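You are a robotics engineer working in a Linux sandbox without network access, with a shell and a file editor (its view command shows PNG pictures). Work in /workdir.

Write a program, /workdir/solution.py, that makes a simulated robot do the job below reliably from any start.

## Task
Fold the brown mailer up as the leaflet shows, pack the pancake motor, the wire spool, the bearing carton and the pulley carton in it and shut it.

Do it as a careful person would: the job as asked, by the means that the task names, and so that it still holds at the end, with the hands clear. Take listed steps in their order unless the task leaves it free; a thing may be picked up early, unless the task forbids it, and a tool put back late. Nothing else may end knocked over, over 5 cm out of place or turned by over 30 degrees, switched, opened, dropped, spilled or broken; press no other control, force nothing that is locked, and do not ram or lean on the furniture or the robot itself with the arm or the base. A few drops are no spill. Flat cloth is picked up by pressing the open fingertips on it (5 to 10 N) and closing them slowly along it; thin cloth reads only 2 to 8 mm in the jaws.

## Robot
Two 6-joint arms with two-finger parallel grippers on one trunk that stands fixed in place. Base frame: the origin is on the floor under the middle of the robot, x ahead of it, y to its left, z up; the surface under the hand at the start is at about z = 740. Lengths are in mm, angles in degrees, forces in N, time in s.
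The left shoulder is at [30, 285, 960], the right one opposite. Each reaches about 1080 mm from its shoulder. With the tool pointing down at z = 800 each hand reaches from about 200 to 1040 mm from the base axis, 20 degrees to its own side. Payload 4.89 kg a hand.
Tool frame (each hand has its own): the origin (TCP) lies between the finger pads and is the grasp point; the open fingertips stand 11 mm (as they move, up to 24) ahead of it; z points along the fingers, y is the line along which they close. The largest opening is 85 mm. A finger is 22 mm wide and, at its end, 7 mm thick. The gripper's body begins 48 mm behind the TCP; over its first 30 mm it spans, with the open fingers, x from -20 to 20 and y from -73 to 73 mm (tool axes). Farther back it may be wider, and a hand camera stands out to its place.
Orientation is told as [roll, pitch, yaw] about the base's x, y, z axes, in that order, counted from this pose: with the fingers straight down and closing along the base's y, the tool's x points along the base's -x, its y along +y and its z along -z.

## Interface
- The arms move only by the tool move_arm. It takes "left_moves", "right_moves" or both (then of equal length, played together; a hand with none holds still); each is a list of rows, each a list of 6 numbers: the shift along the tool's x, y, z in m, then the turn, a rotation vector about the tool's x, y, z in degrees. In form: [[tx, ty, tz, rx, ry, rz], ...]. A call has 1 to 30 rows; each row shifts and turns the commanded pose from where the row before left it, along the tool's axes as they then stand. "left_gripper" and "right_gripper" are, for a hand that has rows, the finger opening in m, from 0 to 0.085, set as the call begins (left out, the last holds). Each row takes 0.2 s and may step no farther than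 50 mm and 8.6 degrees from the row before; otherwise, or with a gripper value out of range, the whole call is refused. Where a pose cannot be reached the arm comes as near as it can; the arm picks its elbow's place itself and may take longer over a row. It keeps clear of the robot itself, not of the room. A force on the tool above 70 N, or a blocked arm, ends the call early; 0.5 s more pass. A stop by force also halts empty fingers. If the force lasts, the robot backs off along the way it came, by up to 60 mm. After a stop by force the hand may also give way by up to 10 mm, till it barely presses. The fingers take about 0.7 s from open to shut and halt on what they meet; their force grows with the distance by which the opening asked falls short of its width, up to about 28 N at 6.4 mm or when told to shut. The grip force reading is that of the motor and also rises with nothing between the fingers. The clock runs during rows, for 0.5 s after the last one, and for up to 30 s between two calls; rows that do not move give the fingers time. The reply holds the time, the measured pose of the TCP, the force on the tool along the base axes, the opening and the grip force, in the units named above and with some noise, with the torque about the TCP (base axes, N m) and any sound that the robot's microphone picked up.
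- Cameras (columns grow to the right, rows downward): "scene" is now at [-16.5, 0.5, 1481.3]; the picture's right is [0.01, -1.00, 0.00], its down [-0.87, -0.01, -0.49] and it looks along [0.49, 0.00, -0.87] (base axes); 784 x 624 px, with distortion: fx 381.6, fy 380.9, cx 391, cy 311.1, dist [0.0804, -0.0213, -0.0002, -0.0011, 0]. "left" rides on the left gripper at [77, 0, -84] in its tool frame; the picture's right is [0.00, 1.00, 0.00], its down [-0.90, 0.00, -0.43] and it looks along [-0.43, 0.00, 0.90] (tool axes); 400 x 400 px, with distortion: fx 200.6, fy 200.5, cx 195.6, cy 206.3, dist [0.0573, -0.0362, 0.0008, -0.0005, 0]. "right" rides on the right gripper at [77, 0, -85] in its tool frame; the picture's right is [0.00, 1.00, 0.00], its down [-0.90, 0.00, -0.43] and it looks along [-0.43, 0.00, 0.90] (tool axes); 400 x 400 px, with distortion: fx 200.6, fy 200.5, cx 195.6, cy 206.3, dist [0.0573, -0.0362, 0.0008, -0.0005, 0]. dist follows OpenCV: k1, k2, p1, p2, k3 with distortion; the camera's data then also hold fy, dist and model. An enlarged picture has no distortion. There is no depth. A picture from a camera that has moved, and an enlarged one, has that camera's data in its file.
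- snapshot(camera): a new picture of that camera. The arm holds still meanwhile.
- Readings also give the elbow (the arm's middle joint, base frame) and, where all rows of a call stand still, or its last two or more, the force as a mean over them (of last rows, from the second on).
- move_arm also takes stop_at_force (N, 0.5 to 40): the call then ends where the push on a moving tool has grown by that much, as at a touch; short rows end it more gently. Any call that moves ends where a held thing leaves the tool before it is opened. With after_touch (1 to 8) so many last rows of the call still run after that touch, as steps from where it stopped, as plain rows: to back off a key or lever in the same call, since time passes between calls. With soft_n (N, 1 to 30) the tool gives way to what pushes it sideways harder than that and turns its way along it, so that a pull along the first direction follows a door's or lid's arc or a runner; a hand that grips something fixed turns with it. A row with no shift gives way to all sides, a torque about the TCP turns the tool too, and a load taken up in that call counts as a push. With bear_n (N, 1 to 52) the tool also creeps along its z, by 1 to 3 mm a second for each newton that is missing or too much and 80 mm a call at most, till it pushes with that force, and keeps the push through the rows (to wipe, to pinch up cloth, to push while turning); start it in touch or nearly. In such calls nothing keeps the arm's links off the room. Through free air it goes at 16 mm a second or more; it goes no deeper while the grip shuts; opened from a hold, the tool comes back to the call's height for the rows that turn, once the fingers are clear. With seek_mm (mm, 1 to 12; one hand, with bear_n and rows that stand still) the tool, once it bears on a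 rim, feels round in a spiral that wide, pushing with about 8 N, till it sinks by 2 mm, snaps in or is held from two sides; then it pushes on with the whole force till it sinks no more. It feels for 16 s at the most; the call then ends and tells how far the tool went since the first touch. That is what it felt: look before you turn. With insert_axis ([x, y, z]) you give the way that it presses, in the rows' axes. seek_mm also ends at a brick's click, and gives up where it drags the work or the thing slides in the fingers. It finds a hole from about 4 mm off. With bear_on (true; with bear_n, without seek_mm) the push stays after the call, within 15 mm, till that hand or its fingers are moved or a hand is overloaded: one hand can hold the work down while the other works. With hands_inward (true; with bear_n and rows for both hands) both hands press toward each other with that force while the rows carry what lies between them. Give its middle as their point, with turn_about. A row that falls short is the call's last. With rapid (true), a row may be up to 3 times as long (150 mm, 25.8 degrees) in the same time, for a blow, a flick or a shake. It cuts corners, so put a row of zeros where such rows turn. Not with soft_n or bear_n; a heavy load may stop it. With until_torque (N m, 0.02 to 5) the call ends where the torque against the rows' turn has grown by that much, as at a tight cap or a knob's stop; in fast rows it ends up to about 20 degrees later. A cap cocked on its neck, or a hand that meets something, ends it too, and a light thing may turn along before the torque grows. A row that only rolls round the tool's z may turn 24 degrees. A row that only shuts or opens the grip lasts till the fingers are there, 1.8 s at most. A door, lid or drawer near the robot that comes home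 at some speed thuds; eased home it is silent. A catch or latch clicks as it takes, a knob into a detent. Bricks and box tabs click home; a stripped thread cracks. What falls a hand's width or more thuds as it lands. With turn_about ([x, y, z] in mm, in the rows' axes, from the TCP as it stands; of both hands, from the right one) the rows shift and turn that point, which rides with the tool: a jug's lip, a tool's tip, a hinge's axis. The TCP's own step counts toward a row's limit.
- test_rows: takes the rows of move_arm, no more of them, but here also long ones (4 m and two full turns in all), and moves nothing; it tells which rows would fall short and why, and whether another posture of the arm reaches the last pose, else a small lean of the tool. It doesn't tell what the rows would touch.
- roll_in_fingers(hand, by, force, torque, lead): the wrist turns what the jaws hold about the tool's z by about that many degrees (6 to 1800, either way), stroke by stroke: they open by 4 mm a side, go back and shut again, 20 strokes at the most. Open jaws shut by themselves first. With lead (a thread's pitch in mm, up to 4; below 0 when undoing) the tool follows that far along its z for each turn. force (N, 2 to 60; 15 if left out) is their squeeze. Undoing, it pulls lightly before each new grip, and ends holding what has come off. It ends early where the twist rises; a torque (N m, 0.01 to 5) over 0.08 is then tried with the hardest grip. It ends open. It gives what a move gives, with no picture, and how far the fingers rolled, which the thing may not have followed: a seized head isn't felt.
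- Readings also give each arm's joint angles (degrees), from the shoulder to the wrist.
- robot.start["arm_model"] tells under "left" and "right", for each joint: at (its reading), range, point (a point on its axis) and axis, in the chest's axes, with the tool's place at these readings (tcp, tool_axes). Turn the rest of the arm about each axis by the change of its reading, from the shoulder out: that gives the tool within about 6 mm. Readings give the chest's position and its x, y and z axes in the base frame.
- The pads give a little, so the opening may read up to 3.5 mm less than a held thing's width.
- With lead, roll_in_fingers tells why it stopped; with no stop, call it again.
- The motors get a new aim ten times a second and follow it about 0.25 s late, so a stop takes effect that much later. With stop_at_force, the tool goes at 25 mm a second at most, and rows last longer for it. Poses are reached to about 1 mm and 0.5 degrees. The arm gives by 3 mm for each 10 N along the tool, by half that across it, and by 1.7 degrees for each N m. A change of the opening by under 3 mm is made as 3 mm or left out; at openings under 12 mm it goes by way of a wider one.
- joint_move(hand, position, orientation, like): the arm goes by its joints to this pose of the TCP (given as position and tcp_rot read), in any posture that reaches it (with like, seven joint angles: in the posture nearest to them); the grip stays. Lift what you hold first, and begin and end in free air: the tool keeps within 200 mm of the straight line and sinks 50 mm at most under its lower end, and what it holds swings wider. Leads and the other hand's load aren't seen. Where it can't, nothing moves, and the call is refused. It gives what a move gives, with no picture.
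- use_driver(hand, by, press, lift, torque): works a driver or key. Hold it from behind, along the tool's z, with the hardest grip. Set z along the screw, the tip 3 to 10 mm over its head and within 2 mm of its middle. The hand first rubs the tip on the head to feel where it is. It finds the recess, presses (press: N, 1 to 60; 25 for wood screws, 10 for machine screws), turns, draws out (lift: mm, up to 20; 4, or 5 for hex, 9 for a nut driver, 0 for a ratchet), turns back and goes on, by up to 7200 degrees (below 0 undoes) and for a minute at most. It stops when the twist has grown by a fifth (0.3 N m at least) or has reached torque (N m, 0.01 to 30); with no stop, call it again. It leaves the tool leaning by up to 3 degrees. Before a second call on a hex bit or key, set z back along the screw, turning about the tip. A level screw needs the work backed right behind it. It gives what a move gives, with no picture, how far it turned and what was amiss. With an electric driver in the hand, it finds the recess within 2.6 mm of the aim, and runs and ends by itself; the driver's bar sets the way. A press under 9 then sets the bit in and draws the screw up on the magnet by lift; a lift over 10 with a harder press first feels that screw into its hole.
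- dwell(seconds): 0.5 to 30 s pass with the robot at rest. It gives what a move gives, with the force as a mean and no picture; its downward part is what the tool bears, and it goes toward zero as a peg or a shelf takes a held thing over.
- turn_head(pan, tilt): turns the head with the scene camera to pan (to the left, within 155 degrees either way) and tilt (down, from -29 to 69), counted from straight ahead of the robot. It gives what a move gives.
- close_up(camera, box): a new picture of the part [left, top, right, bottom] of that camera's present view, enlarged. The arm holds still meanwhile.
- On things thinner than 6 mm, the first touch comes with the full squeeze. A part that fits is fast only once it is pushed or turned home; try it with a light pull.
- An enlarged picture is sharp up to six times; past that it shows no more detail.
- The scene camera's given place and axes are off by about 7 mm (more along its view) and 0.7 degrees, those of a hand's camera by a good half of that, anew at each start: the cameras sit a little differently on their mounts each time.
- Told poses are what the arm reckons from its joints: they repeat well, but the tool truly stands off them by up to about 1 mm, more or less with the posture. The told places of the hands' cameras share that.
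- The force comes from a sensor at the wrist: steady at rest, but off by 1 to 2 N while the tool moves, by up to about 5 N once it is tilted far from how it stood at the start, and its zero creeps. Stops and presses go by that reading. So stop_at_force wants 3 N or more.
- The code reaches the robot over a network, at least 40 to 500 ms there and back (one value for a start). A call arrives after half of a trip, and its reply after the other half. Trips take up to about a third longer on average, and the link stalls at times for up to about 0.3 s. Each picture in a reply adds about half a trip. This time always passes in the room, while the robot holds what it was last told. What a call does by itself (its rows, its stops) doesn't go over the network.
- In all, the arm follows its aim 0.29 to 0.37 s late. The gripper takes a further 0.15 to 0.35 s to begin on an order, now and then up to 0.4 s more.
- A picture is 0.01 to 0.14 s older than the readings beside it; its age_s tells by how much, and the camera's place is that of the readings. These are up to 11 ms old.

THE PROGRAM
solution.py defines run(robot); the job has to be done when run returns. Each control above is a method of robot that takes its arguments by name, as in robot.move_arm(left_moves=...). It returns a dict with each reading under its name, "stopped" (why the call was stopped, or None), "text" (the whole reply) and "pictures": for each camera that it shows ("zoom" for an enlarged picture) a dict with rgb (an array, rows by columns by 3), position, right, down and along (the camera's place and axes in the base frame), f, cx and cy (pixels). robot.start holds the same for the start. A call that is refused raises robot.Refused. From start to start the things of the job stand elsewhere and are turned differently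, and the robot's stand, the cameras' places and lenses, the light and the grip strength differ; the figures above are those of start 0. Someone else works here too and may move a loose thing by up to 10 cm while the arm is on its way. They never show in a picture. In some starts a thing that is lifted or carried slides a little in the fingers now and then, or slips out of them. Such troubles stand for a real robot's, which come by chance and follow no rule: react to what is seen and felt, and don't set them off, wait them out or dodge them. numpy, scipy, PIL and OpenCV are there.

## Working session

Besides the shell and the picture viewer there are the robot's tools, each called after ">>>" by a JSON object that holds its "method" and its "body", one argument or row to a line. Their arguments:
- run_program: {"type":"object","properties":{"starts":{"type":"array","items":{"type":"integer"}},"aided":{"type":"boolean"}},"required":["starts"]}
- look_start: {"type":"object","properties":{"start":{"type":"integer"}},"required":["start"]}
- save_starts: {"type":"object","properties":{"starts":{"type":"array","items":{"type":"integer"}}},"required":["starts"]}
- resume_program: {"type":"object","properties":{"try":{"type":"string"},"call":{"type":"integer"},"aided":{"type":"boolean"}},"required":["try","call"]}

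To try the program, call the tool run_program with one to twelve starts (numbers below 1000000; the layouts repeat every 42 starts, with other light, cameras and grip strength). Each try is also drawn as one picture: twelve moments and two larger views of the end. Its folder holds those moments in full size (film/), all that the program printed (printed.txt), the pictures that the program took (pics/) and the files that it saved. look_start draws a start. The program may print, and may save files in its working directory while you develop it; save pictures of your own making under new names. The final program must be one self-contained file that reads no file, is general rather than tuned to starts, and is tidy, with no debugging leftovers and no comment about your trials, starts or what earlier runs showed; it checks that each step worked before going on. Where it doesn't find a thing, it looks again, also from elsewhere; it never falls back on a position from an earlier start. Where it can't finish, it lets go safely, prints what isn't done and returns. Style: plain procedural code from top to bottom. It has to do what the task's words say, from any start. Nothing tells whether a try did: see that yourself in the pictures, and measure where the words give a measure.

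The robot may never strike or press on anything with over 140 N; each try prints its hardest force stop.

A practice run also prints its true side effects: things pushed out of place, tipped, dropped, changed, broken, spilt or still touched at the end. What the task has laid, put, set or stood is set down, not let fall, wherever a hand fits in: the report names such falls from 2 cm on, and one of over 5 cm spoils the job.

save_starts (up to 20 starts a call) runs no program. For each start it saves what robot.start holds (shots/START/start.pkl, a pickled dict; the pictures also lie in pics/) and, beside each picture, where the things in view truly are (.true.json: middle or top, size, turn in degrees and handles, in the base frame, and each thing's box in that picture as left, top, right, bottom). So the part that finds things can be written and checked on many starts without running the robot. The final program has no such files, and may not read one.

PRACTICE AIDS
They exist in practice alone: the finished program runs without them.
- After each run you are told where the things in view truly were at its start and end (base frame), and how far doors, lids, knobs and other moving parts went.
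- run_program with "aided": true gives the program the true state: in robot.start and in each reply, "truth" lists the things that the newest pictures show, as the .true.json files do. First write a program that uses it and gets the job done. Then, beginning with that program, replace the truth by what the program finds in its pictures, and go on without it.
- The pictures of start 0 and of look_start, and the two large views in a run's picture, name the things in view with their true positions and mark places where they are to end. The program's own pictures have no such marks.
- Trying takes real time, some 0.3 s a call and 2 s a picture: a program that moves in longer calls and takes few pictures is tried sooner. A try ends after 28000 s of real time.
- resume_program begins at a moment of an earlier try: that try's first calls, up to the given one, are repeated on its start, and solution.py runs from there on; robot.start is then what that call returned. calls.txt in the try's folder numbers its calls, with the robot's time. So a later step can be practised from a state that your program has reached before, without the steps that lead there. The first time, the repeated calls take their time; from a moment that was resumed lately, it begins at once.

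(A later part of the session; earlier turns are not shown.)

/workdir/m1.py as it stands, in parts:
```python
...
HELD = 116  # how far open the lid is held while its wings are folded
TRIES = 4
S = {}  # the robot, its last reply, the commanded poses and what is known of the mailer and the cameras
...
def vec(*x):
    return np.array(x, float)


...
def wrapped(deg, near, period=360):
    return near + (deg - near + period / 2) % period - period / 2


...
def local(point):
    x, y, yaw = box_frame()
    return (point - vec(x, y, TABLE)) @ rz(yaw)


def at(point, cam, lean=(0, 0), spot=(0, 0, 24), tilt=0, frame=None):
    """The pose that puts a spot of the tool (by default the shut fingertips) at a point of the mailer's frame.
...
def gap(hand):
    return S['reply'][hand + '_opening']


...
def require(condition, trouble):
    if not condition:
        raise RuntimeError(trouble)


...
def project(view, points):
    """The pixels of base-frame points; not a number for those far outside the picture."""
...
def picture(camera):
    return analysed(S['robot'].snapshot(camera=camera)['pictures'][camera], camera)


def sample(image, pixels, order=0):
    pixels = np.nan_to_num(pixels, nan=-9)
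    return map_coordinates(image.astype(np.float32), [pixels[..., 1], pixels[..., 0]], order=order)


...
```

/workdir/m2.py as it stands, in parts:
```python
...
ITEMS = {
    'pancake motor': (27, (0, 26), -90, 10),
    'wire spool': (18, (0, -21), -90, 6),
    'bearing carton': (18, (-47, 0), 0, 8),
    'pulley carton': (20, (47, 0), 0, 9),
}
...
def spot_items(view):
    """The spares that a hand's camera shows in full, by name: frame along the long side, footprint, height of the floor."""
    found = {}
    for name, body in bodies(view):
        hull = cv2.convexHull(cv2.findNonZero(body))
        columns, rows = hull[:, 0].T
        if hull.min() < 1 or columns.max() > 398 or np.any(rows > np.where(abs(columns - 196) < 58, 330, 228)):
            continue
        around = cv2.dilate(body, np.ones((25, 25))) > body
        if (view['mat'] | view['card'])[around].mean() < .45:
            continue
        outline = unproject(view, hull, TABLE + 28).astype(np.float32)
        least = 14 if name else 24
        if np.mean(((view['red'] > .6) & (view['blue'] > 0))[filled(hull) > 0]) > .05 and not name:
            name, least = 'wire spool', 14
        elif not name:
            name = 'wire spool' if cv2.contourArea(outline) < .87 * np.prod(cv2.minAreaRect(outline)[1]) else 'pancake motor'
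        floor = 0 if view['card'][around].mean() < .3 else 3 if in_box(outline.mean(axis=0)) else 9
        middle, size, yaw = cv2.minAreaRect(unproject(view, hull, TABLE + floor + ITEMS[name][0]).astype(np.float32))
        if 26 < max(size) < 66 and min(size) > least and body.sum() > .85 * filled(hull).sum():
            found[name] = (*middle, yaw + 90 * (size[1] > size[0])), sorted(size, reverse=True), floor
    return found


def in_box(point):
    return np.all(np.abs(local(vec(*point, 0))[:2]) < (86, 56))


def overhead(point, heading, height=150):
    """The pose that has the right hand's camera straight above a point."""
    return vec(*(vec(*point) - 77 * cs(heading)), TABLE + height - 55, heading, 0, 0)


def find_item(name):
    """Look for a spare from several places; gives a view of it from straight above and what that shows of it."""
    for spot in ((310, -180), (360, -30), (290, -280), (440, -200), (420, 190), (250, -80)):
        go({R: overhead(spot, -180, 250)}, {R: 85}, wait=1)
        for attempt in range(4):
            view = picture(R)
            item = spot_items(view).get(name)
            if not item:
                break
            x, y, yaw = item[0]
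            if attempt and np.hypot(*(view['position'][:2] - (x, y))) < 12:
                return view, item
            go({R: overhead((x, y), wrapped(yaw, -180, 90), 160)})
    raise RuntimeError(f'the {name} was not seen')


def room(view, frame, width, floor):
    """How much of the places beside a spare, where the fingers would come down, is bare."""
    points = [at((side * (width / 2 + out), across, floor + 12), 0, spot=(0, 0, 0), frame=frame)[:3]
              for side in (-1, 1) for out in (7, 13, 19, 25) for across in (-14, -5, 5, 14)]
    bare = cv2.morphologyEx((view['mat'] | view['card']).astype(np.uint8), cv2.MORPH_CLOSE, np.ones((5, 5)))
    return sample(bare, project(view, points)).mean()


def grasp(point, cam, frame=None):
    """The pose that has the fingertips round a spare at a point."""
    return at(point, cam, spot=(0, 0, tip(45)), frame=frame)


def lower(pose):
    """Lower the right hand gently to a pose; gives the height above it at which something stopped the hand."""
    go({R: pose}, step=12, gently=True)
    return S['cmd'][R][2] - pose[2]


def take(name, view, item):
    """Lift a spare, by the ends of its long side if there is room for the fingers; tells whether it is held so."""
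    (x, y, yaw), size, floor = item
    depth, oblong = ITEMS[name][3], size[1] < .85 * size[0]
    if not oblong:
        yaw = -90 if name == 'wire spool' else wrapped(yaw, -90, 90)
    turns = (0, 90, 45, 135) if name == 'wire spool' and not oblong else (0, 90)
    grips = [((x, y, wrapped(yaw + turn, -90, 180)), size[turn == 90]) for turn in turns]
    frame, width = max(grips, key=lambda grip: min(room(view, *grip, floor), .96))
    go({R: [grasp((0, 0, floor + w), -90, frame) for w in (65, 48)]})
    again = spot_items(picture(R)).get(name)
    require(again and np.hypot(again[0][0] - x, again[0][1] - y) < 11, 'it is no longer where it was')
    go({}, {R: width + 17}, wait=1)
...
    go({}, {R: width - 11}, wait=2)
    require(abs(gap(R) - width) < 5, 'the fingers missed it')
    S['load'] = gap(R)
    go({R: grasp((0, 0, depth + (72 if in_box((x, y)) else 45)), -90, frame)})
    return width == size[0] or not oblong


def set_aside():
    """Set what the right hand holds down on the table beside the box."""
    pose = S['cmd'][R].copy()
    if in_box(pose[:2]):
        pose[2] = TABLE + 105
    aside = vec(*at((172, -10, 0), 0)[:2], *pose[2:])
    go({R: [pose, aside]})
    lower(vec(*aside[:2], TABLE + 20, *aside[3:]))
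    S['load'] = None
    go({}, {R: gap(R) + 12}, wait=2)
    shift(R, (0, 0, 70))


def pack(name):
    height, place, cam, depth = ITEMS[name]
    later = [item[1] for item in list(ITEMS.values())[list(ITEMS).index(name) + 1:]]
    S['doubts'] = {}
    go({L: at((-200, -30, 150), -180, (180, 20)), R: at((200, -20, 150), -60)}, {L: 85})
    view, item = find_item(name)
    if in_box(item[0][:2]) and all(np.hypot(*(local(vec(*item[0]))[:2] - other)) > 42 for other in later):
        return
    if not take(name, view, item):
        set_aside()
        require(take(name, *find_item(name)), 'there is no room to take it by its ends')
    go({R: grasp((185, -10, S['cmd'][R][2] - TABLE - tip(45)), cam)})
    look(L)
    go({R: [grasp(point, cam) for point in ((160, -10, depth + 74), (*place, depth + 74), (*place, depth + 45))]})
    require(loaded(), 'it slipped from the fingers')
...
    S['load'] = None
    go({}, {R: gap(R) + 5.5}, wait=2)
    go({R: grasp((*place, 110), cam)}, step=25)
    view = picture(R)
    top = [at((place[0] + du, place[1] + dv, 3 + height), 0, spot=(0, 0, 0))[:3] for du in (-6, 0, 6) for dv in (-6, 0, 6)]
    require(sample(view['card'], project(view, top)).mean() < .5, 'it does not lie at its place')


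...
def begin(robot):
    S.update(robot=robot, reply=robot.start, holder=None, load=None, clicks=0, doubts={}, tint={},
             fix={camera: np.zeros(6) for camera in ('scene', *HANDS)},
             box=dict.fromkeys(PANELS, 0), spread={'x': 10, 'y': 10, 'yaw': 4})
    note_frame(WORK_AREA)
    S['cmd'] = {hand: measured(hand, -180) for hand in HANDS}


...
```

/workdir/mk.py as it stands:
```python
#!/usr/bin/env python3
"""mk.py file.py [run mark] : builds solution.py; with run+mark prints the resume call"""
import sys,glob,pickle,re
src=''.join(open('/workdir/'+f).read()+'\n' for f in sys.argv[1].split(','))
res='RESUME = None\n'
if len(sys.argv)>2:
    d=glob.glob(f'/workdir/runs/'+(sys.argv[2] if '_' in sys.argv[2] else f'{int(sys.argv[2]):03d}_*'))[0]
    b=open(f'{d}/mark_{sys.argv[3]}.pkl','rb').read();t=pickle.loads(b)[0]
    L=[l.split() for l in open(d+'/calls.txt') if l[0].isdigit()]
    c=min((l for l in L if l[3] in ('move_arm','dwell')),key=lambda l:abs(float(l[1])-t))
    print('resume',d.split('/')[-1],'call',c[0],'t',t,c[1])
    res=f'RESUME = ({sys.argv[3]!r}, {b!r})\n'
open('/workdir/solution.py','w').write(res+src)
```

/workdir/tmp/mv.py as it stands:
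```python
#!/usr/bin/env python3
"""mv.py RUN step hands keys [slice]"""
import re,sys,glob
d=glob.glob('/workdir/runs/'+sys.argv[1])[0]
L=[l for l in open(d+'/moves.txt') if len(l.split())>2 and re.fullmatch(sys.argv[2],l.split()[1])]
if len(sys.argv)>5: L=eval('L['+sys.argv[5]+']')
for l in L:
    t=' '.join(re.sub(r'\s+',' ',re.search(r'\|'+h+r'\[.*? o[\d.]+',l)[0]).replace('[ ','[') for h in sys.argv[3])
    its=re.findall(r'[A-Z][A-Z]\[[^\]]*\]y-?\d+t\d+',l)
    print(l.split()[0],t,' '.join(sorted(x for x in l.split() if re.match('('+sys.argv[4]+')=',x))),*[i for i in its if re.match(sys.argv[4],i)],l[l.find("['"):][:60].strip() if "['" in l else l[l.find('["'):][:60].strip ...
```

>>> {"method": "run_program", "body": {
  "starts": [20,21,22,23,24]
}}

```text
start 20: the program ran to its end; ended at 703 s after 381 calls; force stops 0; side effects: none; picture: runs/045_start20/film.png
truly, at the start (base frame, mm): brown mailer middle [307.0, 159.0, 741.0], turned -75.0 degrees; pancake motor middle [407.0, -194.0, 764.0], turned -125.0 degrees; brown mailer inside top [310.0, 160.0, 743.0], turned -75.0 degrees; wire spool middle [363.0, -255.0, 758.0], turned -125.0 degrees; bearing carton middle [339.0, -145.0, 758.0], turned -125.0 degrees; pulley carton middle [295.0, -207.0, 759.0], turned -125.0 degrees; mailer leaflet middle [743.0, 183.0, 873.0], turned -86.0 degrees; brown mailer tuck flap middle [548.0, 223.0, 741.0], turned to -0.0 degrees (shut 90.0, open 0.0); brown mailer lid middle [470.0, 202.0, 741.0], turned to -0.0 degrees (shut 90.0, open 0.0); brown mailer right lid wing middle [498.0, 103.0, 741.0], turned to 0.0 degrees (shut 90.0, open 0.0); brown mailer left lid wing middle [445.0, 302.0, 741.0], turned to 0.0 degrees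 (shut 90.0, open 0.0); brown mailer back wall middle [389.0, 181.0, 741.0], turned to -0.0 degrees (shut 90.0, open 0.0); spares board middle [351.0, -200.0, 744.0], turned -125.0 degrees; brown mailer right back ear middle [417.0, 70.0, 741.0], turned to 0.0 degrees (shut 90.0, open 0.0); brown mailer left back ear middle [358.0, 291.0, 741.0], turned to 0.0 degrees (shut 90.0, open 0.0); brown mailer right outer wall middle [338.0, 40.0, 741.0], turned to -0.0 degrees (shut 90.0, open 0.0)
truly, at the end (base frame, mm): brown mailer middle [416.0, 172.0, 741.0], turned -91.0 degrees; spares board middle [351.0, -200.0, 744.0], turned -125.0 degrees; brown mailer left wall top middle [417.0, 263.0, 799.0], turned to 92.3 degrees (shut 90.0, open 0.0); brown mailer right wall top middle [414.0, 82.0, 799.0], turned to 92.4 degrees (shut 90.0, open 0.0); brown mailer left outer wall middle [417.0, 266.0, 771.0], turned to 89.5 degrees (shut 90.0, open 0.0); brown mailer left lid wing middle [418.0, 254.0, 776.0], turned to 90.6 degrees (shut 90.0, open 0.0); brown mailer left inner wall middle [417.0, 259.0, 771.0], turned to 87.0 degrees (shut 90.0, open 0.0); brown mailer right outer wall middle [414.0, 79.0, 771.0], turned to 89.5 degrees (shut 90.0, open 0.0); brown mailer right inner wall middle [414.0, 86.0, 771.0], turned to 86.9 degrees (shut 90.0, open 0.0); brown mailer right lid wing middle [415.0, 92.0, 776.0], turned to 93.7 degrees (shut 90.0, open 0.0); blue shop towel middle [520.0, 677.0, 754.0], its own corners [[543.0, 669.0, 741.0], [576.0, 736.0, 743.0], [553.0, 695.0, 761.0], [436.0, 594.0, 741.0]], 29% lying open; brown mailer lid middle [416.0, 172.0, 797.0], turned to 91.3 degrees (shut 90.0, open 0.0); brown mailer back wall middle [472.0,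 171.0, 771.0], turned to 91.1 degrees (shut 90.0, open 0.0); brown mailer tuck flap middle [362.0, 173.0, 769.0], turned to 88.2 degrees (shut 90.0, open 0.0); brown mailer front wall middle [359.0, 173.0, 770.0], turned to 89.3 degrees (shut 90.0, open 0.0); mailer leaflet middle [743.0, 183.0, 873.0], turned -86.0 degrees
truly, parts that move: brown mailer tuck flap turns from 90 (shut) to 0 (open) degrees: -0 at the start, -9 to 116.1 on the way, 88.2 at the end; brown mailer lid turns from 90 (shut) to 0 (open) degrees: -0 at the start, -75.1 to 91.3 on the way, 91.3 at the end; brown mailer right lid wing turns from 90 (shut) to 0 (open) degrees: 0 at the start, 0 to 159 on the way, 93.7 at the end; brown mailer left lid wing turns from 90 (shut) to 0 (open) degrees: 0 at the start, 0 to 154 on the way, 90.6 at the end; brown mailer back wall turns from 90 (shut) to 0 (open) degrees: -0 at the start, -0 to 162.1 on the way, 91.1 at the end; brown mailer right back ear turns from 90 (shut) to 0 (open) degrees: 0 at the start, -78.8 to 156.1 on the way, 89.5 at the end; brown mailer left back ear turns from 90 (shut) to 0 (open) degrees: 0 at the start, -78.8 to 152 on the way, 89.5 at the end; brown mailer right outer wall turns from 90 (shut) to 0 (open) degrees: -0 at the start, -0 to 90.5 on the way, 89.5 at the end
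Trying to pack the bearing carton: it is no longer where it was.
The mailer is folded, packed and shut.

start 21: the program ran to its end; ended at 637 s after 344 calls; force stops 0; side effects: none; picture: runs/045_start21/film.png
truly, at the start (base frame, mm): brown mailer middle [343.0, 215.0, 741.0], turned -58.0 degrees; pancake motor middle [403.0, -174.0, 764.0], turned -96.0 degrees; brown mailer inside top [346.0, 217.0, 743.0], turned -58.0 degrees; wire spool middle [394.0, -249.0, 758.0], turned -96.0 degrees; bearing carton middle [319.0, -164.0, 758.0], turned -96.0 degrees; pulley carton middle [311.0, -240.0, 759.0], turned -96.0 degrees; mailer leaflet middle [771.0, 161.0, 873.0], turned -86.0 degrees; brown mailer right lid wing middle [542.0, 216.0, 741.0], turned to 0.0 degrees (shut 90.0, open 0.0); brown mailer right back ear middle [475.0, 161.0, 741.0], turned to 0.0 degrees (shut 90.0, open 0.0); brown mailer lid middle [487.0, 304.0, 741.0], turned to -0.0 degrees (shut 90.0, open 0.0); brown mailer tuck flap middle [556.0, 346.0, 741.0], turned to -0.0 degrees (shut 90.0, open 0.0); brown mailer back wall middle [416.0, 260.0, 741.0], turned to -0.0 degrees (shut 90.0, open 0.0); brown mailer right outer wall middle [407.0, 111.0, 741.0], turned to -0.0 degrees (shut 90.0, open 0.0); brown mailer right wall top middle [424.0, 83.0, 741.0], turned to 0.0 degrees (shut 90.0, open 0.0); brown mailer right inner wall middle [441.0, 56.0, 741.0], turned to 0.0 degrees (shut 90.0, open 0.0); brown mailer left lid wing middle [434.0, 392.0, 741.0], turned to 0.0 degrees (shut 90.0, open 0.0)
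truly, at the end (base frame, mm): brown mailer middle [414.0, 170.0, 741.0], turned -92.0 degrees; spares board middle [357.0, -207.0, 744.0], turned -96.0 degrees; brown mailer left wall top middle [417.0, 260.0, 799.0], turned to 92.0 degrees (shut 90.0, open 0.0); brown mailer right wall top middle [412.0, 80.0, 799.0], turned to 92.1 degrees (shut 90.0, open 0.0); brown mailer left outer wall middle [417.0, 263.0, 771.0], turned to 89.5 degrees (shut 90.0, open 0.0); brown mailer left lid wing middle [417.0, 251.0, 776.0], turned to 91.4 degrees (shut 90.0, open 0.0); brown mailer left inner wall middle [417.0, 256.0, 771.0], turned to 87.3 degrees (shut 90.0, open 0.0); brown mailer right outer wall middle [412.0, 76.0, 771.0], turned to 89.5 degrees (shut 90.0, open 0.0); brown mailer right inner wall middle [412.0, 83.0, 771.0], turned to 87.2 degrees (shut 90.0, open 0.0); brown mailer right lid wing middle [412.0, 88.0, 776.0], turned to 92.0 degrees (shut 90.0, open 0.0); blue shop towel middle [519.0, 677.0, 754.0], its own corners [[542.0, 669.0, 741.0], [575.0, 736.0, 743.0], [553.0, 696.0, 761.0], [436.0, 594.0, 741.0]], 29% lying open; brown mailer lid middle [415.0, 170.0, 797.0], turned to 91.3 degrees (shut 90.0, open 0.0); brown mailer back wall middle [470.0, 168.0, 771.0], turned to 91.1 degrees (shut 90.0, open 0.0); brown mailer tuck flap middle [361.0, 171.0, 769.0], turned to 88.2 degrees (shut 90.0, open 0.0); brown mailer front wall middle [357.0, 171.0, 770.0], turned to 89.3 degrees (shut 90.0, open 0.0)
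truly, parts that move: brown mailer right lid wing turns from 90 (shut) to 0 (open) degrees: 0 at the start, 0 to 156.3 on the way, 92 at the end; brown mailer right back ear turns from 90 (shut) to 0 (open) degrees: 0 at the start, -78.8 to 154.1 on the way, 89.5 at the end; brown mailer lid turns from 90 (shut) to 0 (open) degrees: -0 at the start, -74.2 to 91.3 on the way, 91.3 at the end; brown mailer tuck flap turns from 90 (shut) to 0 (open) degrees: -0 at the start, -10.6 to 115.4 on the way, 88.2 at the end; brown mailer back wall turns from 90 (shut) to 0 (open) degrees: -0 at the start, -0 to 162.1 on the way, 91.1 at the end; brown mailer right outer wall turns from 90 (shut) to 0 (open) degrees: -0 at the start, -0 to 90.5 on the way, 89.5 at the end; brown mailer right wall top turns from 90 (shut) to 0 (open) degrees: 0 at the start, 0 to 98.6 on the way, 92.1 at the end; brown mailer right inner wall turns from 90 (shut) to 0 (open) degrees: 0 at the start, 0 to 110.3 on the way, 87.2 at the end
The mailer is folded, packed and shut.

start 22: the program ran to its end; ended at 615 s after 350 calls; force stops 0; side effects: none; picture: runs/045_start22/film.png
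truly, at the start (base frame, mm): brown mailer middle [329.0, 150.0, 741.0], turned -110.0 degrees; pancake motor middle [422.0, -150.0, 764.0], turned -109.0 degrees; brown mailer inside top [332.0, 148.0, 743.0], turned -110.0 degrees; wire spool middle [397.0, -222.0, 758.0], turned -109.0 degrees; bearing carton middle [342.0, -123.0, 758.0], turned -109.0 degrees; pulley carton middle [318.0, -195.0, 759.0], turned -109.0 degrees; mailer leaflet middle [775.0, 187.0, 873.0], turned -88.0 degrees; brown mailer left lid wing middle [524.0, 188.0, 741.0], turned to 0.0 degrees (shut 90.0, open 0.0); brown mailer tuck flap middle [563.0, 63.0, 741.0], turned to -0.0 degrees (shut 90.0, open 0.0); brown mailer lid middle [488.0, 91.0, 741.0], turned to -0.0 degrees (shut 90.0, open 0.0); brown mailer left back ear middle [447.0, 228.0, 741.0], turned to 0.0 degrees (shut 90.0, open 0.0); brown mailer back wall middle [409.0, 120.0, 741.0], turned to -0.0 degrees (shut 90.0, open 0.0); brown mailer right lid wing middle [453.0, -6.0, 741.0], turned to 0.0 degrees (shut 90.0, open 0.0); brown mailer left outer wall middle [371.0, 264.0, 741.0], turned to -0.0 degrees (shut 90.0, open 0.0); brown mailer left wall top middle [382.0, 295.0, 741.0], turned to 0.0 degrees (shut 90.0, open 0.0); brown mailer left inner wall middle [393.0, 325.0, 741.0], turned to 0.0 degrees (shut 90.0, open 0.0)
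truly, at the end (base frame, mm): brown mailer middle [415.0, 174.0, 741.0], turned -92.0 degrees; spares board middle [370.0, -172.0, 744.0], turned -109.0 degrees; brown mailer left wall top middle [418.0, 264.0, 799.0], turned to 92.7 degrees (shut 90.0, open 0.0); brown mailer right wall top middle [413.0, 84.0, 800.0], turned to 90.3 degrees (shut 90.0, open 0.0); brown mailer left outer wall middle [418.0, 267.0, 771.0], turned to 89.5 degrees (shut 90.0, open 0.0); brown mailer left inner wall middle [418.0, 260.0, 771.0], turned to 86.6 degrees (shut 90.0, open 0.0); brown mailer left lid wing middle [418.0, 255.0, 776.0], turned to 92.8 degrees (shut 90.0, open 0.0); brown mailer right outer wall middle [413.0, 80.0, 771.0], turned to 89.5 degrees (shut 90.0, open 0.0); brown mailer right inner wall middle [413.0, 88.0, 771.0], turned to 89.0 degrees (shut 90.0, open 0.0); brown mailer right lid wing middle [414.0, 93.0, 776.0], turned to 93.5 degrees (shut 90.0, open 0.0); blue shop towel middle [519.0, 677.0, 754.0], its own corners [[542.0, 669.0, 741.0], [575.0, 736.0, 743.0], [553.0, 696.0, 761.0], [436.0, 594.0, 741.0]], 29% lying open; brown mailer lid middle [416.0, 174.0, 797.0], turned to 91.3 degrees (shut 90.0, open 0.0); brown mailer back wall middle [471.0, 172.0, 771.0], turned to 91.1 degrees (shut 90.0, open 0.0); brown mailer tuck flap middle [361.0, 175.0, 769.0], turned to 88.2 degrees (shut 90.0, open 0.0); brown mailer front wall middle [358.0, 175.0, 770.0], turned to 89.3 degrees (shut 90.0, open 0.0); mailer leaflet middle [775.0, 187.0, 873.0], turned -88.0 degrees
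truly, parts that move: brown mailer left lid wing turns from 90 (shut) to 0 (open) degrees: 0 at the start, 0 to 157.6 on the way, 92.8 at the end; brown mailer tuck flap turns from 90 (shut) to 0 (open) degrees: -0 at the start, -9.2 to 115.7 on the way, 88.2 at the end; brown mailer lid turns from 90 (shut) to 0 (open) degrees: -0 at the start, -74.8 to 91.4 on the way, 91.3 at the end; brown mailer left back ear turns from 90 (shut) to 0 (open) degrees: 0 at the start, -78.8 to 152.4 on the way, 89.5 at the end; brown mailer back wall turns from 90 (shut) to 0 (open) degrees: -0 at the start, -0.1 to 162.1 on the way, 91.1 at the end; brown mailer right lid wing turns from 90 (shut) to 0 (open) degrees: 0 at the start, 0 to 159 on the way, 93.5 at the end; brown mailer left outer wall turns from 90 (shut) to 0 (open) degrees: -0 at the start, -0 to 90.5 on the way, 89.5 at the end; brown mailer left wall top turns from 90 (shut) to 0 (open) degrees: 0 at the start, 0 to 99.3 on the way, 92.7 at the end
The mailer is folded, packed and shut.

start 23: the program ran to its end; ended at 563 s after 309 calls; force stops 0; side effects: none; picture: runs/045_start23/film.png
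truly, at the start (base frame, mm): brown mailer middle [343.0, 76.0, 741.0], turned -120.0 degrees; pancake motor middle [418.0, -179.0, 764.0], turned -102.0 degrees; brown mailer inside top [347.0, 74.0, 743.0], turned -120.0 degrees; wire spool middle [402.0, -254.0, 758.0], turned -102.0 degrees; bearing carton middle [336.0, -162.0, 758.0], turned -102.0 degrees; pulley carton middle [320.0, -236.0, 759.0], turned -102.0 degrees; brown mailer left lid wing middle [542.0, 80.0, 741.0], turned to 0.0 degrees (shut 90.0, open 0.0); brown mailer lid middle [490.0, -9.0, 741.0], turned to -0.0 degrees (shut 90.0, open 0.0); brown mailer tuck flap middle [559.0, -49.0, 741.0], turned to -0.0 degrees (shut 90.0, open 0.0); brown mailer left back ear middle [473.0, 133.0, 741.0], turned to 0.0 degrees (shut 90.0, open 0.0); mailer leaflet middle [775.0, 180.0, 873.0], turned -84.0 degrees; brown mailer back wall middle [417.0, 33.0, 741.0], turned to -0.0 degrees (shut 90.0, open 0.0); brown mailer right lid wing middle [439.0, -99.0, 741.0], turned to 0.0 degrees (shut 90.0, open 0.0); brown mailer left outer wall middle [404.0, 182.0, 741.0], turned to -0.0 degrees (shut 90.0, open 0.0); brown mailer left wall top middle [421.0, 210.0, 741.0], turned to 0.0 degrees (shut 90.0, open 0.0); brown mailer left inner wall middle [437.0, 238.0, 741.0], turned to 0.0 degrees (shut 90.0, open 0.0)
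truly, at the end (base frame, mm): brown mailer middle [421.0, 168.0, 741.0], turned -90.0 degrees; pancake motor middle [445.0, 170.0, 758.0], turned -89.0 degrees; brown mailer inside top [425.0, 168.0, 743.0], turned -90.0 degrees; wire spool middle [412.0, 16.0, 749.0], turned -104.0 degrees; bearing carton middle [336.0, -162.0, 758.0], turned -102.0 degrees; pulley carton middle [320.0, -236.0, 759.0], turned -102.0 degrees; brown mailer left lid wing middle [514.0, 272.0, 842.0], turned to 0.2 degrees (shut 90.0, open 0.0); brown mailer right lid wing middle [514.0, 65.0, 843.0], turned to 0.6 degrees (shut 90.0, open 0.0); spares board middle [369.0, -208.0, 744.0], turned -102.0 degrees; brown mailer left wall top middle [421.0, 259.0, 799.0], turned to 90.9 degrees (shut 90.0, open 0.0); brown mailer right wall top middle [421.0, 78.0, 799.0], turned to 92.4 degrees (shut 90.0, open 0.0); brown mailer left outer wall middle [421.0, 262.0, 771.0], turned to 89.5 degrees (shut 90.0, open 0.0); brown mailer left back ear middle [453.0, 259.0, 769.0], turned to 89.5 degrees (shut 90.0, open 0.0); brown mailer right outer wall middle [421.0, 75.0, 771.0], turned to 89.5 degrees (shut 90.0, open 0.0); brown mailer left inner wall middle [421.0, 255.0, 771.0], turned to 88.4 degrees (shut 90.0, open 0.0); brown mailer right inner wall middle [421.0, 82.0, 771.0], turned to 86.9 degrees (shut 90.0, open 0.0)
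truly, parts that move: brown mailer left lid wing turns from 90 (shut) to 0 (open) degrees: 0 at the start, 0 to 0.2 on the way, 0.2 at the end; brown mailer lid turns from 90 (shut) to 0 (open) degrees: -0 at the start, -74.7 to 31 on the way, -39.2 at the end; brown mailer tuck flap turns from 90 (shut) to 0 (open) degrees: -0 at the start, -9.2 to 90.2 on the way, 10.9 at the end; brown mailer left back ear turns from 90 (shut) to 0 (open) degrees: 0 at the start, -78.9 to 149.2 on the way, 89.5 at the end; brown mailer back wall turns from 90 (shut) to 0 (open) degrees: -0 at the start, -0 to 162.1 on the way, 89.3 at the end; brown mailer right lid wing turns from 90 (shut) to 0 (open) degrees: 0 at the start, 0 to 0.8 on the way, 0.6 at the end; brown mailer left outer wall turns from 90 (shut) to 0 (open) degrees: -0 at the start, -0 to 90.5 on the way, 89.5 at the end; brown mailer left wall top turns from 90 (shut) to 0 (open) degrees: 0 at the start, 0 to 99.4 on the way, 90.9 at the end
Trying to pack the wire spool: it slipped from the fingers.
Trying to pack the wire spool: a finger came down on something.
Trying to pack the wire spool: a finger came down on something.
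Trying to pack the wire spool: a finger came down on something.
Not done: pack the wire spool; pack the bearing carton; pack the pulley carton; fold the left wing in; fold the right wing in; fold the tuck flap; lower the lid; tuck the lid in.

start 24: the program ran to its end; ended at 680 s after 368 calls; force stops 0; side effects: none; picture: runs/045_start24/film.png
truly, at the start (base frame, mm): brown mailer middle [357.0, 148.0, 741.0], turned -85.0 degrees; pancake motor middle [404.0, -175.0, 764.0], turned -94.0 degrees; brown mailer inside top [361.0, 148.0, 743.0], turned -85.0 degrees; wire spool middle [398.0, -251.0, 758.0], turned -94.0 degrees; bearing carton middle [320.0, -169.0, 758.0], turned -94.0 degrees; pulley carton middle [314.0, -245.0, 759.0], turned -94.0 degrees; brown mailer lid middle [526.0, 162.0, 741.0], turned to -0.0 degrees (shut 90.0, open 0.0); mailer leaflet middle [764.0, 154.0, 873.0], turned -103.0 degrees; brown mailer tuck flap middle [606.0, 169.0, 741.0], turned to -0.0 degrees (shut 90.0, open 0.0); brown mailer right lid wing middle [536.0, 59.0, 741.0], turned to 0.0 degrees (shut 90.0, open 0.0); brown mailer back wall middle [443.0, 155.0, 741.0], turned to -0.0 degrees (shut 90.0, open 0.0); brown mailer left lid wing middle [518.0, 265.0, 741.0], turned to 0.0 degrees (shut 90.0, open 0.0); brown mailer right back ear middle [451.0, 40.0, 741.0], turned to 0.0 degrees (shut 90.0, open 0.0); brown mailer left back ear middle [431.0, 269.0, 741.0], turned to 0.0 degrees (shut 90.0, open 0.0); brown mailer right outer wall middle [368.0, 25.0, 741.0], turned to -0.0 degrees (shut 90.0, open 0.0); spares board middle [359.0, -210.0, 744.0], turned -94.0 degrees
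truly, at the end (base frame, mm): brown mailer middle [413.0, 170.0, 741.0], turned -90.0 degrees; spares board middle [359.0, -210.0, 744.0], turned -94.0 degrees; brown mailer left wall top middle [414.0, 261.0, 799.0], turned to 93.0 degrees (shut 90.0, open 0.0); brown mailer right wall top middle [413.0, 80.0, 799.0], turned to 91.6 degrees (shut 90.0, open 0.0); brown mailer left outer wall middle [414.0, 264.0, 771.0], turned to 89.5 degrees (shut 90.0, open 0.0); brown mailer left lid wing middle [414.0, 252.0, 776.0], turned to 92.4 degrees (shut 90.0, open 0.0); brown mailer left inner wall middle [414.0, 257.0, 771.0], turned to 86.3 degrees (shut 90.0, open 0.0); brown mailer right outer wall middle [413.0, 77.0, 771.0], turned to 89.5 degrees (shut 90.0, open 0.0); brown mailer right inner wall middle [413.0, 84.0, 771.0], turned to 87.7 degrees (shut 90.0, open 0.0); brown mailer right lid wing middle [413.0, 89.0, 776.0], turned to 92.4 degrees (shut 90.0, open 0.0); blue shop towel middle [519.0, 677.0, 754.0], its own corners [[542.0, 669.0, 741.0], [575.0, 736.0, 743.0], [553.0, 696.0, 761.0], [436.0, 594.0, 741.0]], 29% lying open; brown mailer lid middle [414.0, 170.0, 797.0], turned to 91.4 degrees (shut 90.0, open 0.0); brown mailer back wall middle [469.0, 170.0, 771.0], turned to 91.0 degrees (shut 90.0, open 0.0); brown mailer tuck flap middle [359.0, 171.0, 769.0], turned to 88.1 degrees (shut 90.0, open 0.0); brown mailer front wall middle [356.0, 171.0, 770.0], turned to 89.3 degrees (shut 90.0, open 0.0)
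truly, parts that move: brown mailer lid turns from 90 (shut) to 0 (open) degrees: -0 at the start, -74.2 to 91.5 on the way, 91.4 at the end; brown mailer tuck flap turns from 90 (shut) to 0 (open) degrees: -0 at the start, -10 to 115.7 on the way, 88.1 at the end; brown mailer right lid wing turns from 90 (shut) to 0 (open) degrees: 0 at the start, 0 to 157.2 on the way, 92.4 at the end; brown mailer back wall turns from 90 (shut) to 0 (open) degrees: -0 at the start, -0.1 to 162.1 on the way, 91 at the end; brown mailer left lid wing turns from 90 (shut) to 0 (open) degrees: 0 at the start, 0 to 156.9 on the way, 92.4 at the end; brown mailer right back ear turns from 90 (shut) to 0 (open) degrees: 0 at the start, -78.9 to 151.4 on the way, 89.5 at the end; brown mailer left back ear turns from 90 (shut) to 0 (open) degrees: 0 at the start, -78.9 to 154.5 on the way, 89.5 at the end; brown mailer right outer wall turns from 90 (shut) to 0 (open) degrees: -0 at the start, -0 to 90.5 on the way, 89.5 at the end
Trying to pack the pulley carton: it slipped from the fingers.
The mailer is folded, packed and shut.
```

```bash
cd /workdir; tail -32 runs/045_start23/calls.txt | cut -c1-170 | head -12; python3 - <<'EOF'
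import glob
from PIL import Image
P=sorted(glob.glob('/workdir/runs/045_start23/pics/*right.png'))[-4:-1]
W=Image.new('RGB',(1200,400))
for i,p in enumerate(P): W.paste(Image.open(p),(400*i,0))
W.save('/workdir/tmp/s.png'); print(P)
EOF
```

```text
278 511.0 s move_arm
279 514.0 s move_arm
280 516.4 s move_arm
281 518.2 s move_arm
282 518.4 s snapshot
283 520.5 s move_arm
284 520.6 s snapshot
285 522.4 s move_arm
286 522.6 s snapshot
287 524.5 s move_arm
288 527.0 s move_arm
289 528.6 s move_arm
['/workdir/runs/045_start23/pics/338_right.png', '/workdir/runs/045_start23/pics/343_right.png', '/workdir/runs/045_start23/pics/345_right.png']
```

View /workdir/tmp/s.png

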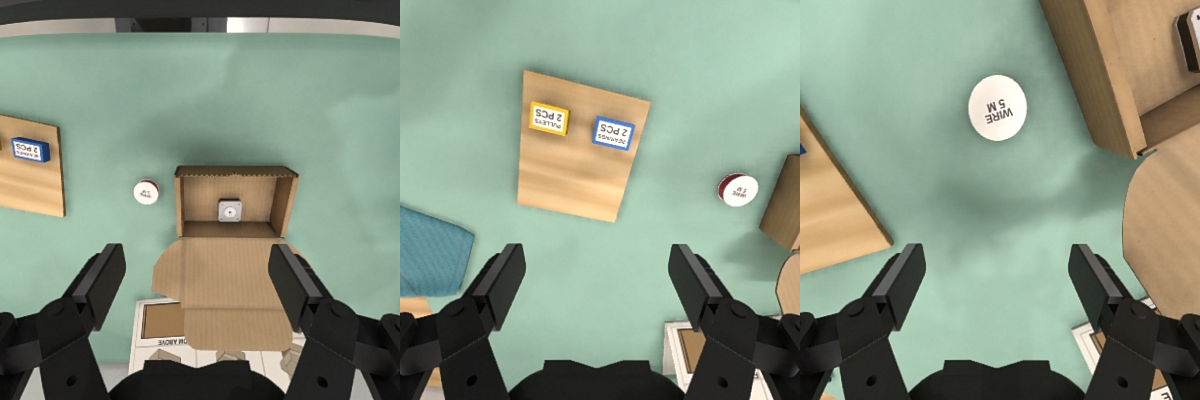

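```bash
cd /workdir && python3 - <<'EOF'
def rep(s,a,b):
    assert s.count(a)==1,a
    return s.replace(a,b)
s=open('m2.py').read()
s=rep(s,'''def in_box(point):
    return np.all(np.abs(local(vec(*point, 0))[:2]) < (86, 56))
''','''def outside(point):
    """How far a point lies outside the box's walls; below zero if within them."""
    return np.max(np.abs(local(vec(*point[:2], 0))[:2]) - (90, 56.5))
''')
s=rep(s,"3 if in_box(outline.mean(axis=0)) else 9","3 if outside(outline.mean(axis=0)) < 0 else 9")
s=rep(s,'''            go({R: overhead((x, y), wrapped(yaw, -180, 90), 160)})
''','''            heading = wrapped(yaw, -180, 90) if outside((x, y)) > 95 else -10  # near the box, keep clear of its lid
            go({R: overhead((x, y), heading, 160)})
''')
a=s.index("def room("); b=s.index("def grasp(")
s=s[:a]+'''def room(view, frame, width, floor):
    """How much of the ground beside a spare is bare for the fingers, less how far a knuckle would reach over a wall."""
    def beside(distances):
        return [at((side * (width / 2 + out), across, floor + 12), 0, spot=(0, 0, 0), frame=frame)[:3]
                for side in (-1, 1) for out in distances for across in (-14, -5, 5, 14)]

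    bare = cv2.morphologyEx((view['mat'] | view['card']).astype(np.uint8), cv2.MORPH_CLOSE, np.ones((5, 5)))
    over = max(-outside(knuckle) * np.sign(outside(frame)) for knuckle in beside([44]))
    return min(sample(bare, project(view, beside([7, 13, 19, 25]))).mean(), .96) - max(over, 0) / 40


'''+s[b:]
a=s.index("def take("); b=s.index("def set_aside(")
s=s[:a]+'''def take(name, view, item):
    """Lift a spare, by the ends of its long side if there is room for the fingers; tells whether it is held so."""
    def merit(grip):
        failures = sum(abs(wrapped(grip[0][2] - tried, 0, 180)) < 25 for tried in S['blocked'])
        return room(view, *grip, floor) - failures / 2

    (x, y, yaw), size, floor = item
    depth, oblong = ITEMS[name][3], size[1] < .85 * size[0]
    if not oblong:
        yaw = -90 if name == 'wire spool' else wrapped(yaw, -90, 90)
    turns = (0, 90, 45, 135) if name == 'wire spool' and not oblong else (0, 90)
    frame, width = max((((x, y, wrapped(yaw + turn, -70, 180)), size[turn == 90]) for turn in turns), key=merit)
    go({R: grasp((0, 0, 68), -90, frame)}, wait=1)
    again = spot_items(picture(R)).get(name)
    require(again and np.hypot(again[0][0] - x, again[0][1] - y) < 11, 'it is no longer where it was')
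    S['blocked'].append(frame[2])
    go({}, {R: width + (17 if outside(frame) > 0 else 9)}, wait=1)
    require(lower(grasp((0, 0, floor + depth), -90, frame)) < 5, 'a finger came down on something')
    go({}, {R: width - 11}, wait=2)
    require(abs(gap(R) - width) < 5, 'the fingers missed it')
    S['load'], S['blocked'] = gap(R), []
    go({R: grasp((0, 0, depth + (72 if local(vec(*frame))[0] < 140 else 45)), -90, frame)})
    return width == size[0] or not oblong


'''+s[b:]
s=rep(s,"    if in_box(pose[:2]):\n","    if outside(pose) < 45:\n")
a=s.index("def pack("); b=s.index("    if not take(name, view, item):")
s=s[:a]+'''def pack(name):
    """Set a spare down at its place. One that has slipped into the box beyond the fingers' reach stays there."""
    height, place, cam, depth = ITEMS[name]
    S['doubts'] = {}
    go({L: at((-200, -30, 150), -180, (180, 20)), R: at((200, -20, 150), -60)}, {L: 85})
    view, item = find_item(name)
    astray = np.hypot(*(local(vec(*item[0]))[:2] - place)) > 9
    if not astray or outside(item[0]) < 0 and len(S['blocked']) > 1:
        S['crowded'], S['blocked'] = S['crowded'] or astray, []
        return
'''+s[b:]
s=rep(s,"for point in ((160, -10, depth + 74), (*place, depth + 74), (*place, depth + 45))]})","for point in ((160, -4, depth + 74), (*place, depth + 74), (*place, depth + 45))]})")
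s=rep(s,'''    require(lower(grasp((*place, depth + 2.5), cam)) < 9, 'it came down on something')
''','''    require(lower(grasp((*place, depth + 2.5), cam)) < (51 - height if S['crowded'] else 9), 'it came down on something')
''')
s=rep(s,"load=None, clicks=0, doubts={}, tint={},","load=None, blocked=[], crowded=False, clicks=0, doubts={}, tint={},")
open('m2.py','w').write(s)
s=open('m1.py').read()
s=rep(s,"TRIES = 4","TRIES = 5")
open('m1.py','w').write(s)
EOF
cat > inj.py <<'EOF'
# dev: drops each spare once at a given u on its way into the box
DROP={'pm':55,'ws':125,'bc':62,'pc':112}
UNTIL='wingL'
_go=go
def go(paths,grip=None,**k):
    p=paths.get(R)
    if S.get('step') in DROP and S['load'] and isinstance(p,list) and len(p)==3 and sys._getframe(1).f_code.co_name=='pack':
        u=DROP.pop(S['step']); a,b=local(p[0][:3]),local(p[1][:3]); t=(u-a[0])/(b[0]-a[0])
        _go({R:[p[0],p[0]+(p[1]-p[0])*t]}); _go({},{R:gap(R)+6},wait=2); _go({},{R:30},wait=1)
        raise RuntimeError('it slipped from the fingers')
    _go(paths,grip,**k)
import sys
EOF
./mk.py m1.py,m2.py,dev.py; python3 mock.py 5 | grep -E ' (pm|ws|bc|pc) |total|Err|line'; ./mk.py m1.py,m2.py,dev.py,inj.py 044_start16 pm
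```

```text
total time 588 calls 266
resume 044_start16 call 225 t 404.2 404.2
```

>>> {"method": "resume_program", "body": {
  "try": "044_start16",
  "call": 225,
  "aided": true
}}

```text
start 16: the program ran to its end; ended at 746 s after 226 calls; force stops 0; side effects: none; picture: runs/046_start16/film.png
truly, at the start (base frame, mm): brown mailer middle [319.0, 134.0, 741.0], turned -84.0 degrees; pancake motor middle [409.0, -129.0, 764.0], turned -80.0 degrees; brown mailer inside top [323.0, 134.0, 743.0], turned -84.0 degrees; wire spool middle [423.0, -204.0, 758.0], turned -80.0 degrees; bearing carton middle [327.0, -144.0, 758.0], turned -80.0 degrees; pulley carton middle [340.0, -219.0, 759.0], turned -80.0 degrees; brown mailer tuck flap middle [567.0, 161.0, 741.0], turned to -0.0 degrees (shut 90.0, open 0.0); brown mailer lid middle [487.0, 152.0, 741.0], turned to -0.0 degrees (shut 90.0, open 0.0); brown mailer right lid wing middle [499.0, 50.0, 741.0], turned to 0.0 degrees (shut 90.0, open 0.0); mailer leaflet middle [789.0, 166.0, 873.0], turned -94.0 degrees; brown mailer left lid wing middle [477.0, 255.0, 741.0], turned to 0.0 degrees (shut 90.0, open 0.0); brown mailer back wall middle [404.0, 143.0, 741.0], turned to -0.0 degrees (shut 90.0, open 0.0); brown mailer right back ear middle [415.0, 29.0, 741.0], turned to 0.0 degrees (shut 90.0, open 0.0); brown mailer left back ear middle [390.0, 257.0, 741.0], turned to 0.0 degrees (shut 90.0, open 0.0); brown mailer right outer wall middle [332.0, 12.0, 741.0], turned to -0.0 degrees (shut 90.0, open 0.0); brown mailer right wall top middle [335.0, -20.0, 741.0], turned to 0.0 degrees (shut 90.0, open 0.0)
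truly, at the end (base frame, mm): brown mailer middle [418.0, 170.0, 741.0], turned -89.0 degrees; pancake motor middle [443.0, 169.0, 758.0], turned -179.0 degrees; brown mailer inside top [422.0, 170.0, 743.0], turned -89.0 degrees; wire spool middle [393.0, 169.0, 752.0], turned -167.0 degrees; bearing carton middle [415.0, 217.0, 752.0], turned 1.0 degrees; pulley carton middle [415.0, 122.0, 753.0], turned 0.0 degrees; brown mailer left lid wing middle [486.0, 252.0, 858.0], turned to 91.3 degrees (shut 90.0, open 0.0); brown mailer left wall top middle [417.0, 260.0, 799.0], turned to 93.6 degrees (shut 90.0, open 0.0); brown mailer left outer wall middle [417.0, 264.0, 771.0], turned to 89.5 degrees (shut 90.0, open 0.0); brown mailer left inner wall middle [417.0, 256.0, 771.0], turned to 85.7 degrees (shut 90.0, open 0.0); brown mailer tuck flap middle [546.0, 171.0, 914.0], turned to 6.4 degrees (shut 90.0, open 0.0); brown mailer lid middle [504.0, 171.0, 845.0], turned to -34.2 degrees (shut 90.0, open 0.0); brown mailer right lid wing middle [506.0, 67.0, 846.0], turned to 0.6 degrees (shut 90.0, open 0.0); brown mailer back wall middle [474.0, 170.0, 771.0], turned to 90.7 degrees (shut 90.0, open 0.0); brown mailer front wall middle [362.0, 169.0, 770.0], turned to 89.8 degrees (shut 90.0, open 0.0); brown mailer right wall top middle [419.0, 80.0, 799.0], turned to 92.3 degrees (shut 90.0, open 0.0)
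truly, parts that move: brown mailer tuck flap turns from 90 (shut) to 0 (open) degrees: -0 at the start, -11 to 89.9 on the way, 6.4 at the end; brown mailer lid turns from 90 (shut) to 0 (open) degrees: -0 at the start, -73.6 to 37.9 on the way, -34.2 at the end; brown mailer right lid wing turns from 90 (shut) to 0 (open) degrees: 0 at the start, 0 to 0.7 on the way, 0.6 at the end; brown mailer left lid wing turns from 90 (shut) to 0 (open) degrees: 0 at the start, 0 to 155.1 on the way, 91.3 at the end; brown mailer back wall turns from 90 (shut) to 0 (open) degrees: -0 at the start, -0.1 to 162.1 on the way, 90.7 at the end; brown mailer right back ear turns from 90 (shut) to 0 (open) degrees: 0 at the start, -78.8 to 151.2 on the way, 89.5 at the end; brown mailer left back ear turns from 90 (shut) to 0 (open) degrees: 0 at the start, -78.8 to 154.1 on the way, 89.5 at the end; brown mailer right outer wall turns from 90 (shut) to 0 (open) degrees: -0 at the start, -0 to 90.5 on the way, 89.5 at the end
Trying to pack the pancake motor: it slipped from the fingers.
Trying to pack the wire spool: it slipped from the fingers.
Trying to pack the bearing carton: it slipped from the fingers.
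Trying to pack the bearing carton: it is no longer where it was.
Trying to pack the pulley carton: it slipped from the fingers.
```

```bash
cd /workdir; grep -v -E 'look#|== (let|see)' runs/046_start16/log.txt | cut -c1-90 | tr -s ' ' | tr '\n' ';' | cut -c1-2600; echo; python3 tmp/mv.py 046_start16 bc r 'BC|front|back' '11:32' | cut -c1-120
```

```text
== resume 404;== pm 404; spot#1 [43.7 42.9]f9e[-2.9 -3.4 -1. ]; spot#2 [41.6 40.8]f9e[ 0.9 -1.1 -0.5]; spot#3 [40.9 40.9]f9e[-3.6 -1.9 -0.1]; FAIL it slipped from the fingers ['pack:937'];== pm 441; spot#7; spot#8 [41.9 31.6]f3e[-2.2 0.6 -2. ]; spot#9 [42.6 42. ]f3e[-0.5 -0.6 -0.1]; spot#10 [40.6 33.8]f3e[ 0.2 -0.2 0.5]; !! 459.5 ["stopped in row 5 (right hand): the force on the tool changed by as much as wa; !! 470.2 ["stopped in row 4 (right hand): the force on the tool changed by as much as wa;== ws 473; spot#13 [44.2 43.5]f9e[-0.3 -1.1 0. ]; spot#14 [44.2 43.1]f9e[ 0.6 -0.7 0. ]; spot#15 [43.6 43.4]f9e[ 0.2 -1.1 0. ]; FAIL it slipped from the fingers ['pack:937'];== ws 509; spot#19 [45.7 45. ]f9e[-2.8 -8.8 0. ]; spot#20 [45.4 44.4]f0e[ 0.3 -0.6 0. ]; spot#21 [42.3 41.8]f9e[ 1. -4.4 0. ];== bc 540; spot#24 [45.7 29.7]f9e[ 0.2 -2. -0.3]; spot#25 [46. 28.5]f9e[ 0.4 -0.5 0.2]; spot#26 [45.6 34.5]f9e[-2.9 -1.2 0.8]; FAIL it slipped from the fingers ['pack:937'];== bc 576; spot#30; spot#31; spot#32; spot#33; spot#34 [46.3 34.9]f3e[1.7 0.1 0.5]; spot#35 [46.4 30.7]f3e[-0.4 -0.5 0.1]; spot#36; FAIL it is no longer where it was ['pack:932', 'take:898'];== bc 609; spot#39; spot#40; spot#41; spot#42; spot#43 [45.9 35.2]f3e[1.1 0.4 1. ]; spot#44 [46.3 30.7]f3e[-0.2 -0.3 0.4]; spot#45 [45.1 17.8]f3e[0.1 4. 1. ]; !! 635.0 ["stopped in row 5 (right hand): the force on the tool changed by as much as wa; !! 644.0 ["stopped in row 4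 (right hand): the force on the tool changed by as much as wa;== pc 647; spot#48 [43. 29.8]f9e[ 0.1 0.4 -0.2]; spot#49 [42.8 27.5]f9e[ 0.6 -0.5 0.3]; spot#50 [42.5 34.1]f9e[-3.2 -1.3 0.8]; FAIL it slipped from the fingers ['pack:937'];== pc 684; spot#54 [47.5 43.6]f9e[ -4.8 -15.6 -1.5]; spot#55 [40.2 27.4]f9e[-0.6 -0.8 -0.9]; spot#56 [40. 27.]f9e[-0.3 -0. -0.3]; spot#57 [41.5 32.5]f9e[ 0.8 -7.4 0.1]; !! 709.3 ["stopped in row 4 (right hand): the force on the tool changed by as much as wa;== wingL 712;

561.2 |r[61.8 -3.2 78.8] F[0.6 -0.6 -0.3] o29.7 back=89 front=90 BC[61.4 -3.5 12. ]y0t0 
578.0 |r[200.1 -20.8 162.1] F[-0.2 -0.3 0.1] o85.0  BC[61.3 -6.3 12. ]y0t0 
579.7 |r[348.3 -37.4 183.1] F[-0. -0.6 0. ] o85.0 back=89 front=90 BC[61.3 -6.3 12. ]y0t0 
581.5 |r[199.2 14. 182.8] F[0.9 -0.3 0.3] o85.0  BC[61.3 -6.3 12. ]y0t0 
583.7 |r[448. -59.1 182.7] F[-0.2 -0.4 -0.1] o85.0 back=89 front=90 BC[61.3 -6.3 12. ]y0t0 
585.5 |r[369.8 92.6 182. ] F[0.1 -1. -0.1] o85.0 back=89 front=90 BC[61.3 -6.3 12. ]y0t0 
588.3 |r[-19.5 76.4 182.8] F[0.6 0.2 -0.1] o85.0 back=89 BC[61.3 -6.3 12. ]y0t0 
593.4 |r[47.7 -80.3 92.7] F[-0. -0.3 0.4] o85.0 back=89 front=90 BC[61.3 -6.3 12. ]y0t0 
596.4 |r[61.8 -6.7 77.9] F[-0.1 -0.8 -0.2] o85.0 back=89 front=90 BC[61.3 -6.3 12. ]y0t0 
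611.7 |r[200. -19.6 161.7] F[0.9 -0.9 0.5] o85.0  BC[61.2 -6.2 12. ]y0t0 
613.4 |r[348.7 -36.1 182.8] F[0.6 -0.6 0.2] o85.0 back=89 front=90 BC[61.2 -6.2 12. ]y0t0 
615.2 |r[199.5 14.5 182.3] F[0.7 0.1 -0.5] o85.0  BC[61.2 -6.2 12. ]y0t0 
617.4 |r[448.7 -57.2 183. ] F[-0.2 0.3 -0.2] o85.0 back=89 front=90 BC[61.2 -6.2 12. ]y0t0 
619.2 |r[370.1 93. 182. ] F[0.7 -1.2 -0.4] o85.0 back=89 front=90 BC[61.2 -6.2 12. ]y0t0 
622.0 |r[-20. 76.4 182.8] F[0.2 -0.9 -0.1] o85.0 back=89 BC[61.2 -6.2 12. ]y0t0 
627.0 |r[46.8 -80.9 93.1] F[-0.5 -0.5 -0.2] o85.0 back=89 front=90 BC[61.2 -6.2 12. ]y0t0 
630.1 |r[61.6 -6.5 77.8] F[-0.8 -1. 0.2] o85.0 back=89 front=90 BC[61.2 -6.2 12. ]y0t0 
631.9 |r[61.6 -6.5 68.9] F[-0.9 -0.8 0.1] o55.3 back=89 front=90 BC[61.2 -6.2 12. ]y0t0 
635.0 |r[62.3 -6.3 17.5] F[0.1 0.8 0.5] o55.3 back=89 front=90 BC[61.2 -6.2 12. ]y0t0 ["stopped in row 5 (right hand): t
636.8 |r[62.3 -6.4 15.9] F[-0.3 -0.2 0.5] o45.8 back=89 front=90 BC[61.1 -7.2 12. ]y1t0 
637.9 |r[61.6 -7.1 80.2] F[-0.1 -0.2 -0.8] o45.8 back=89 front=90 BC[61.1 -7.2 76. ]y1t1 
```

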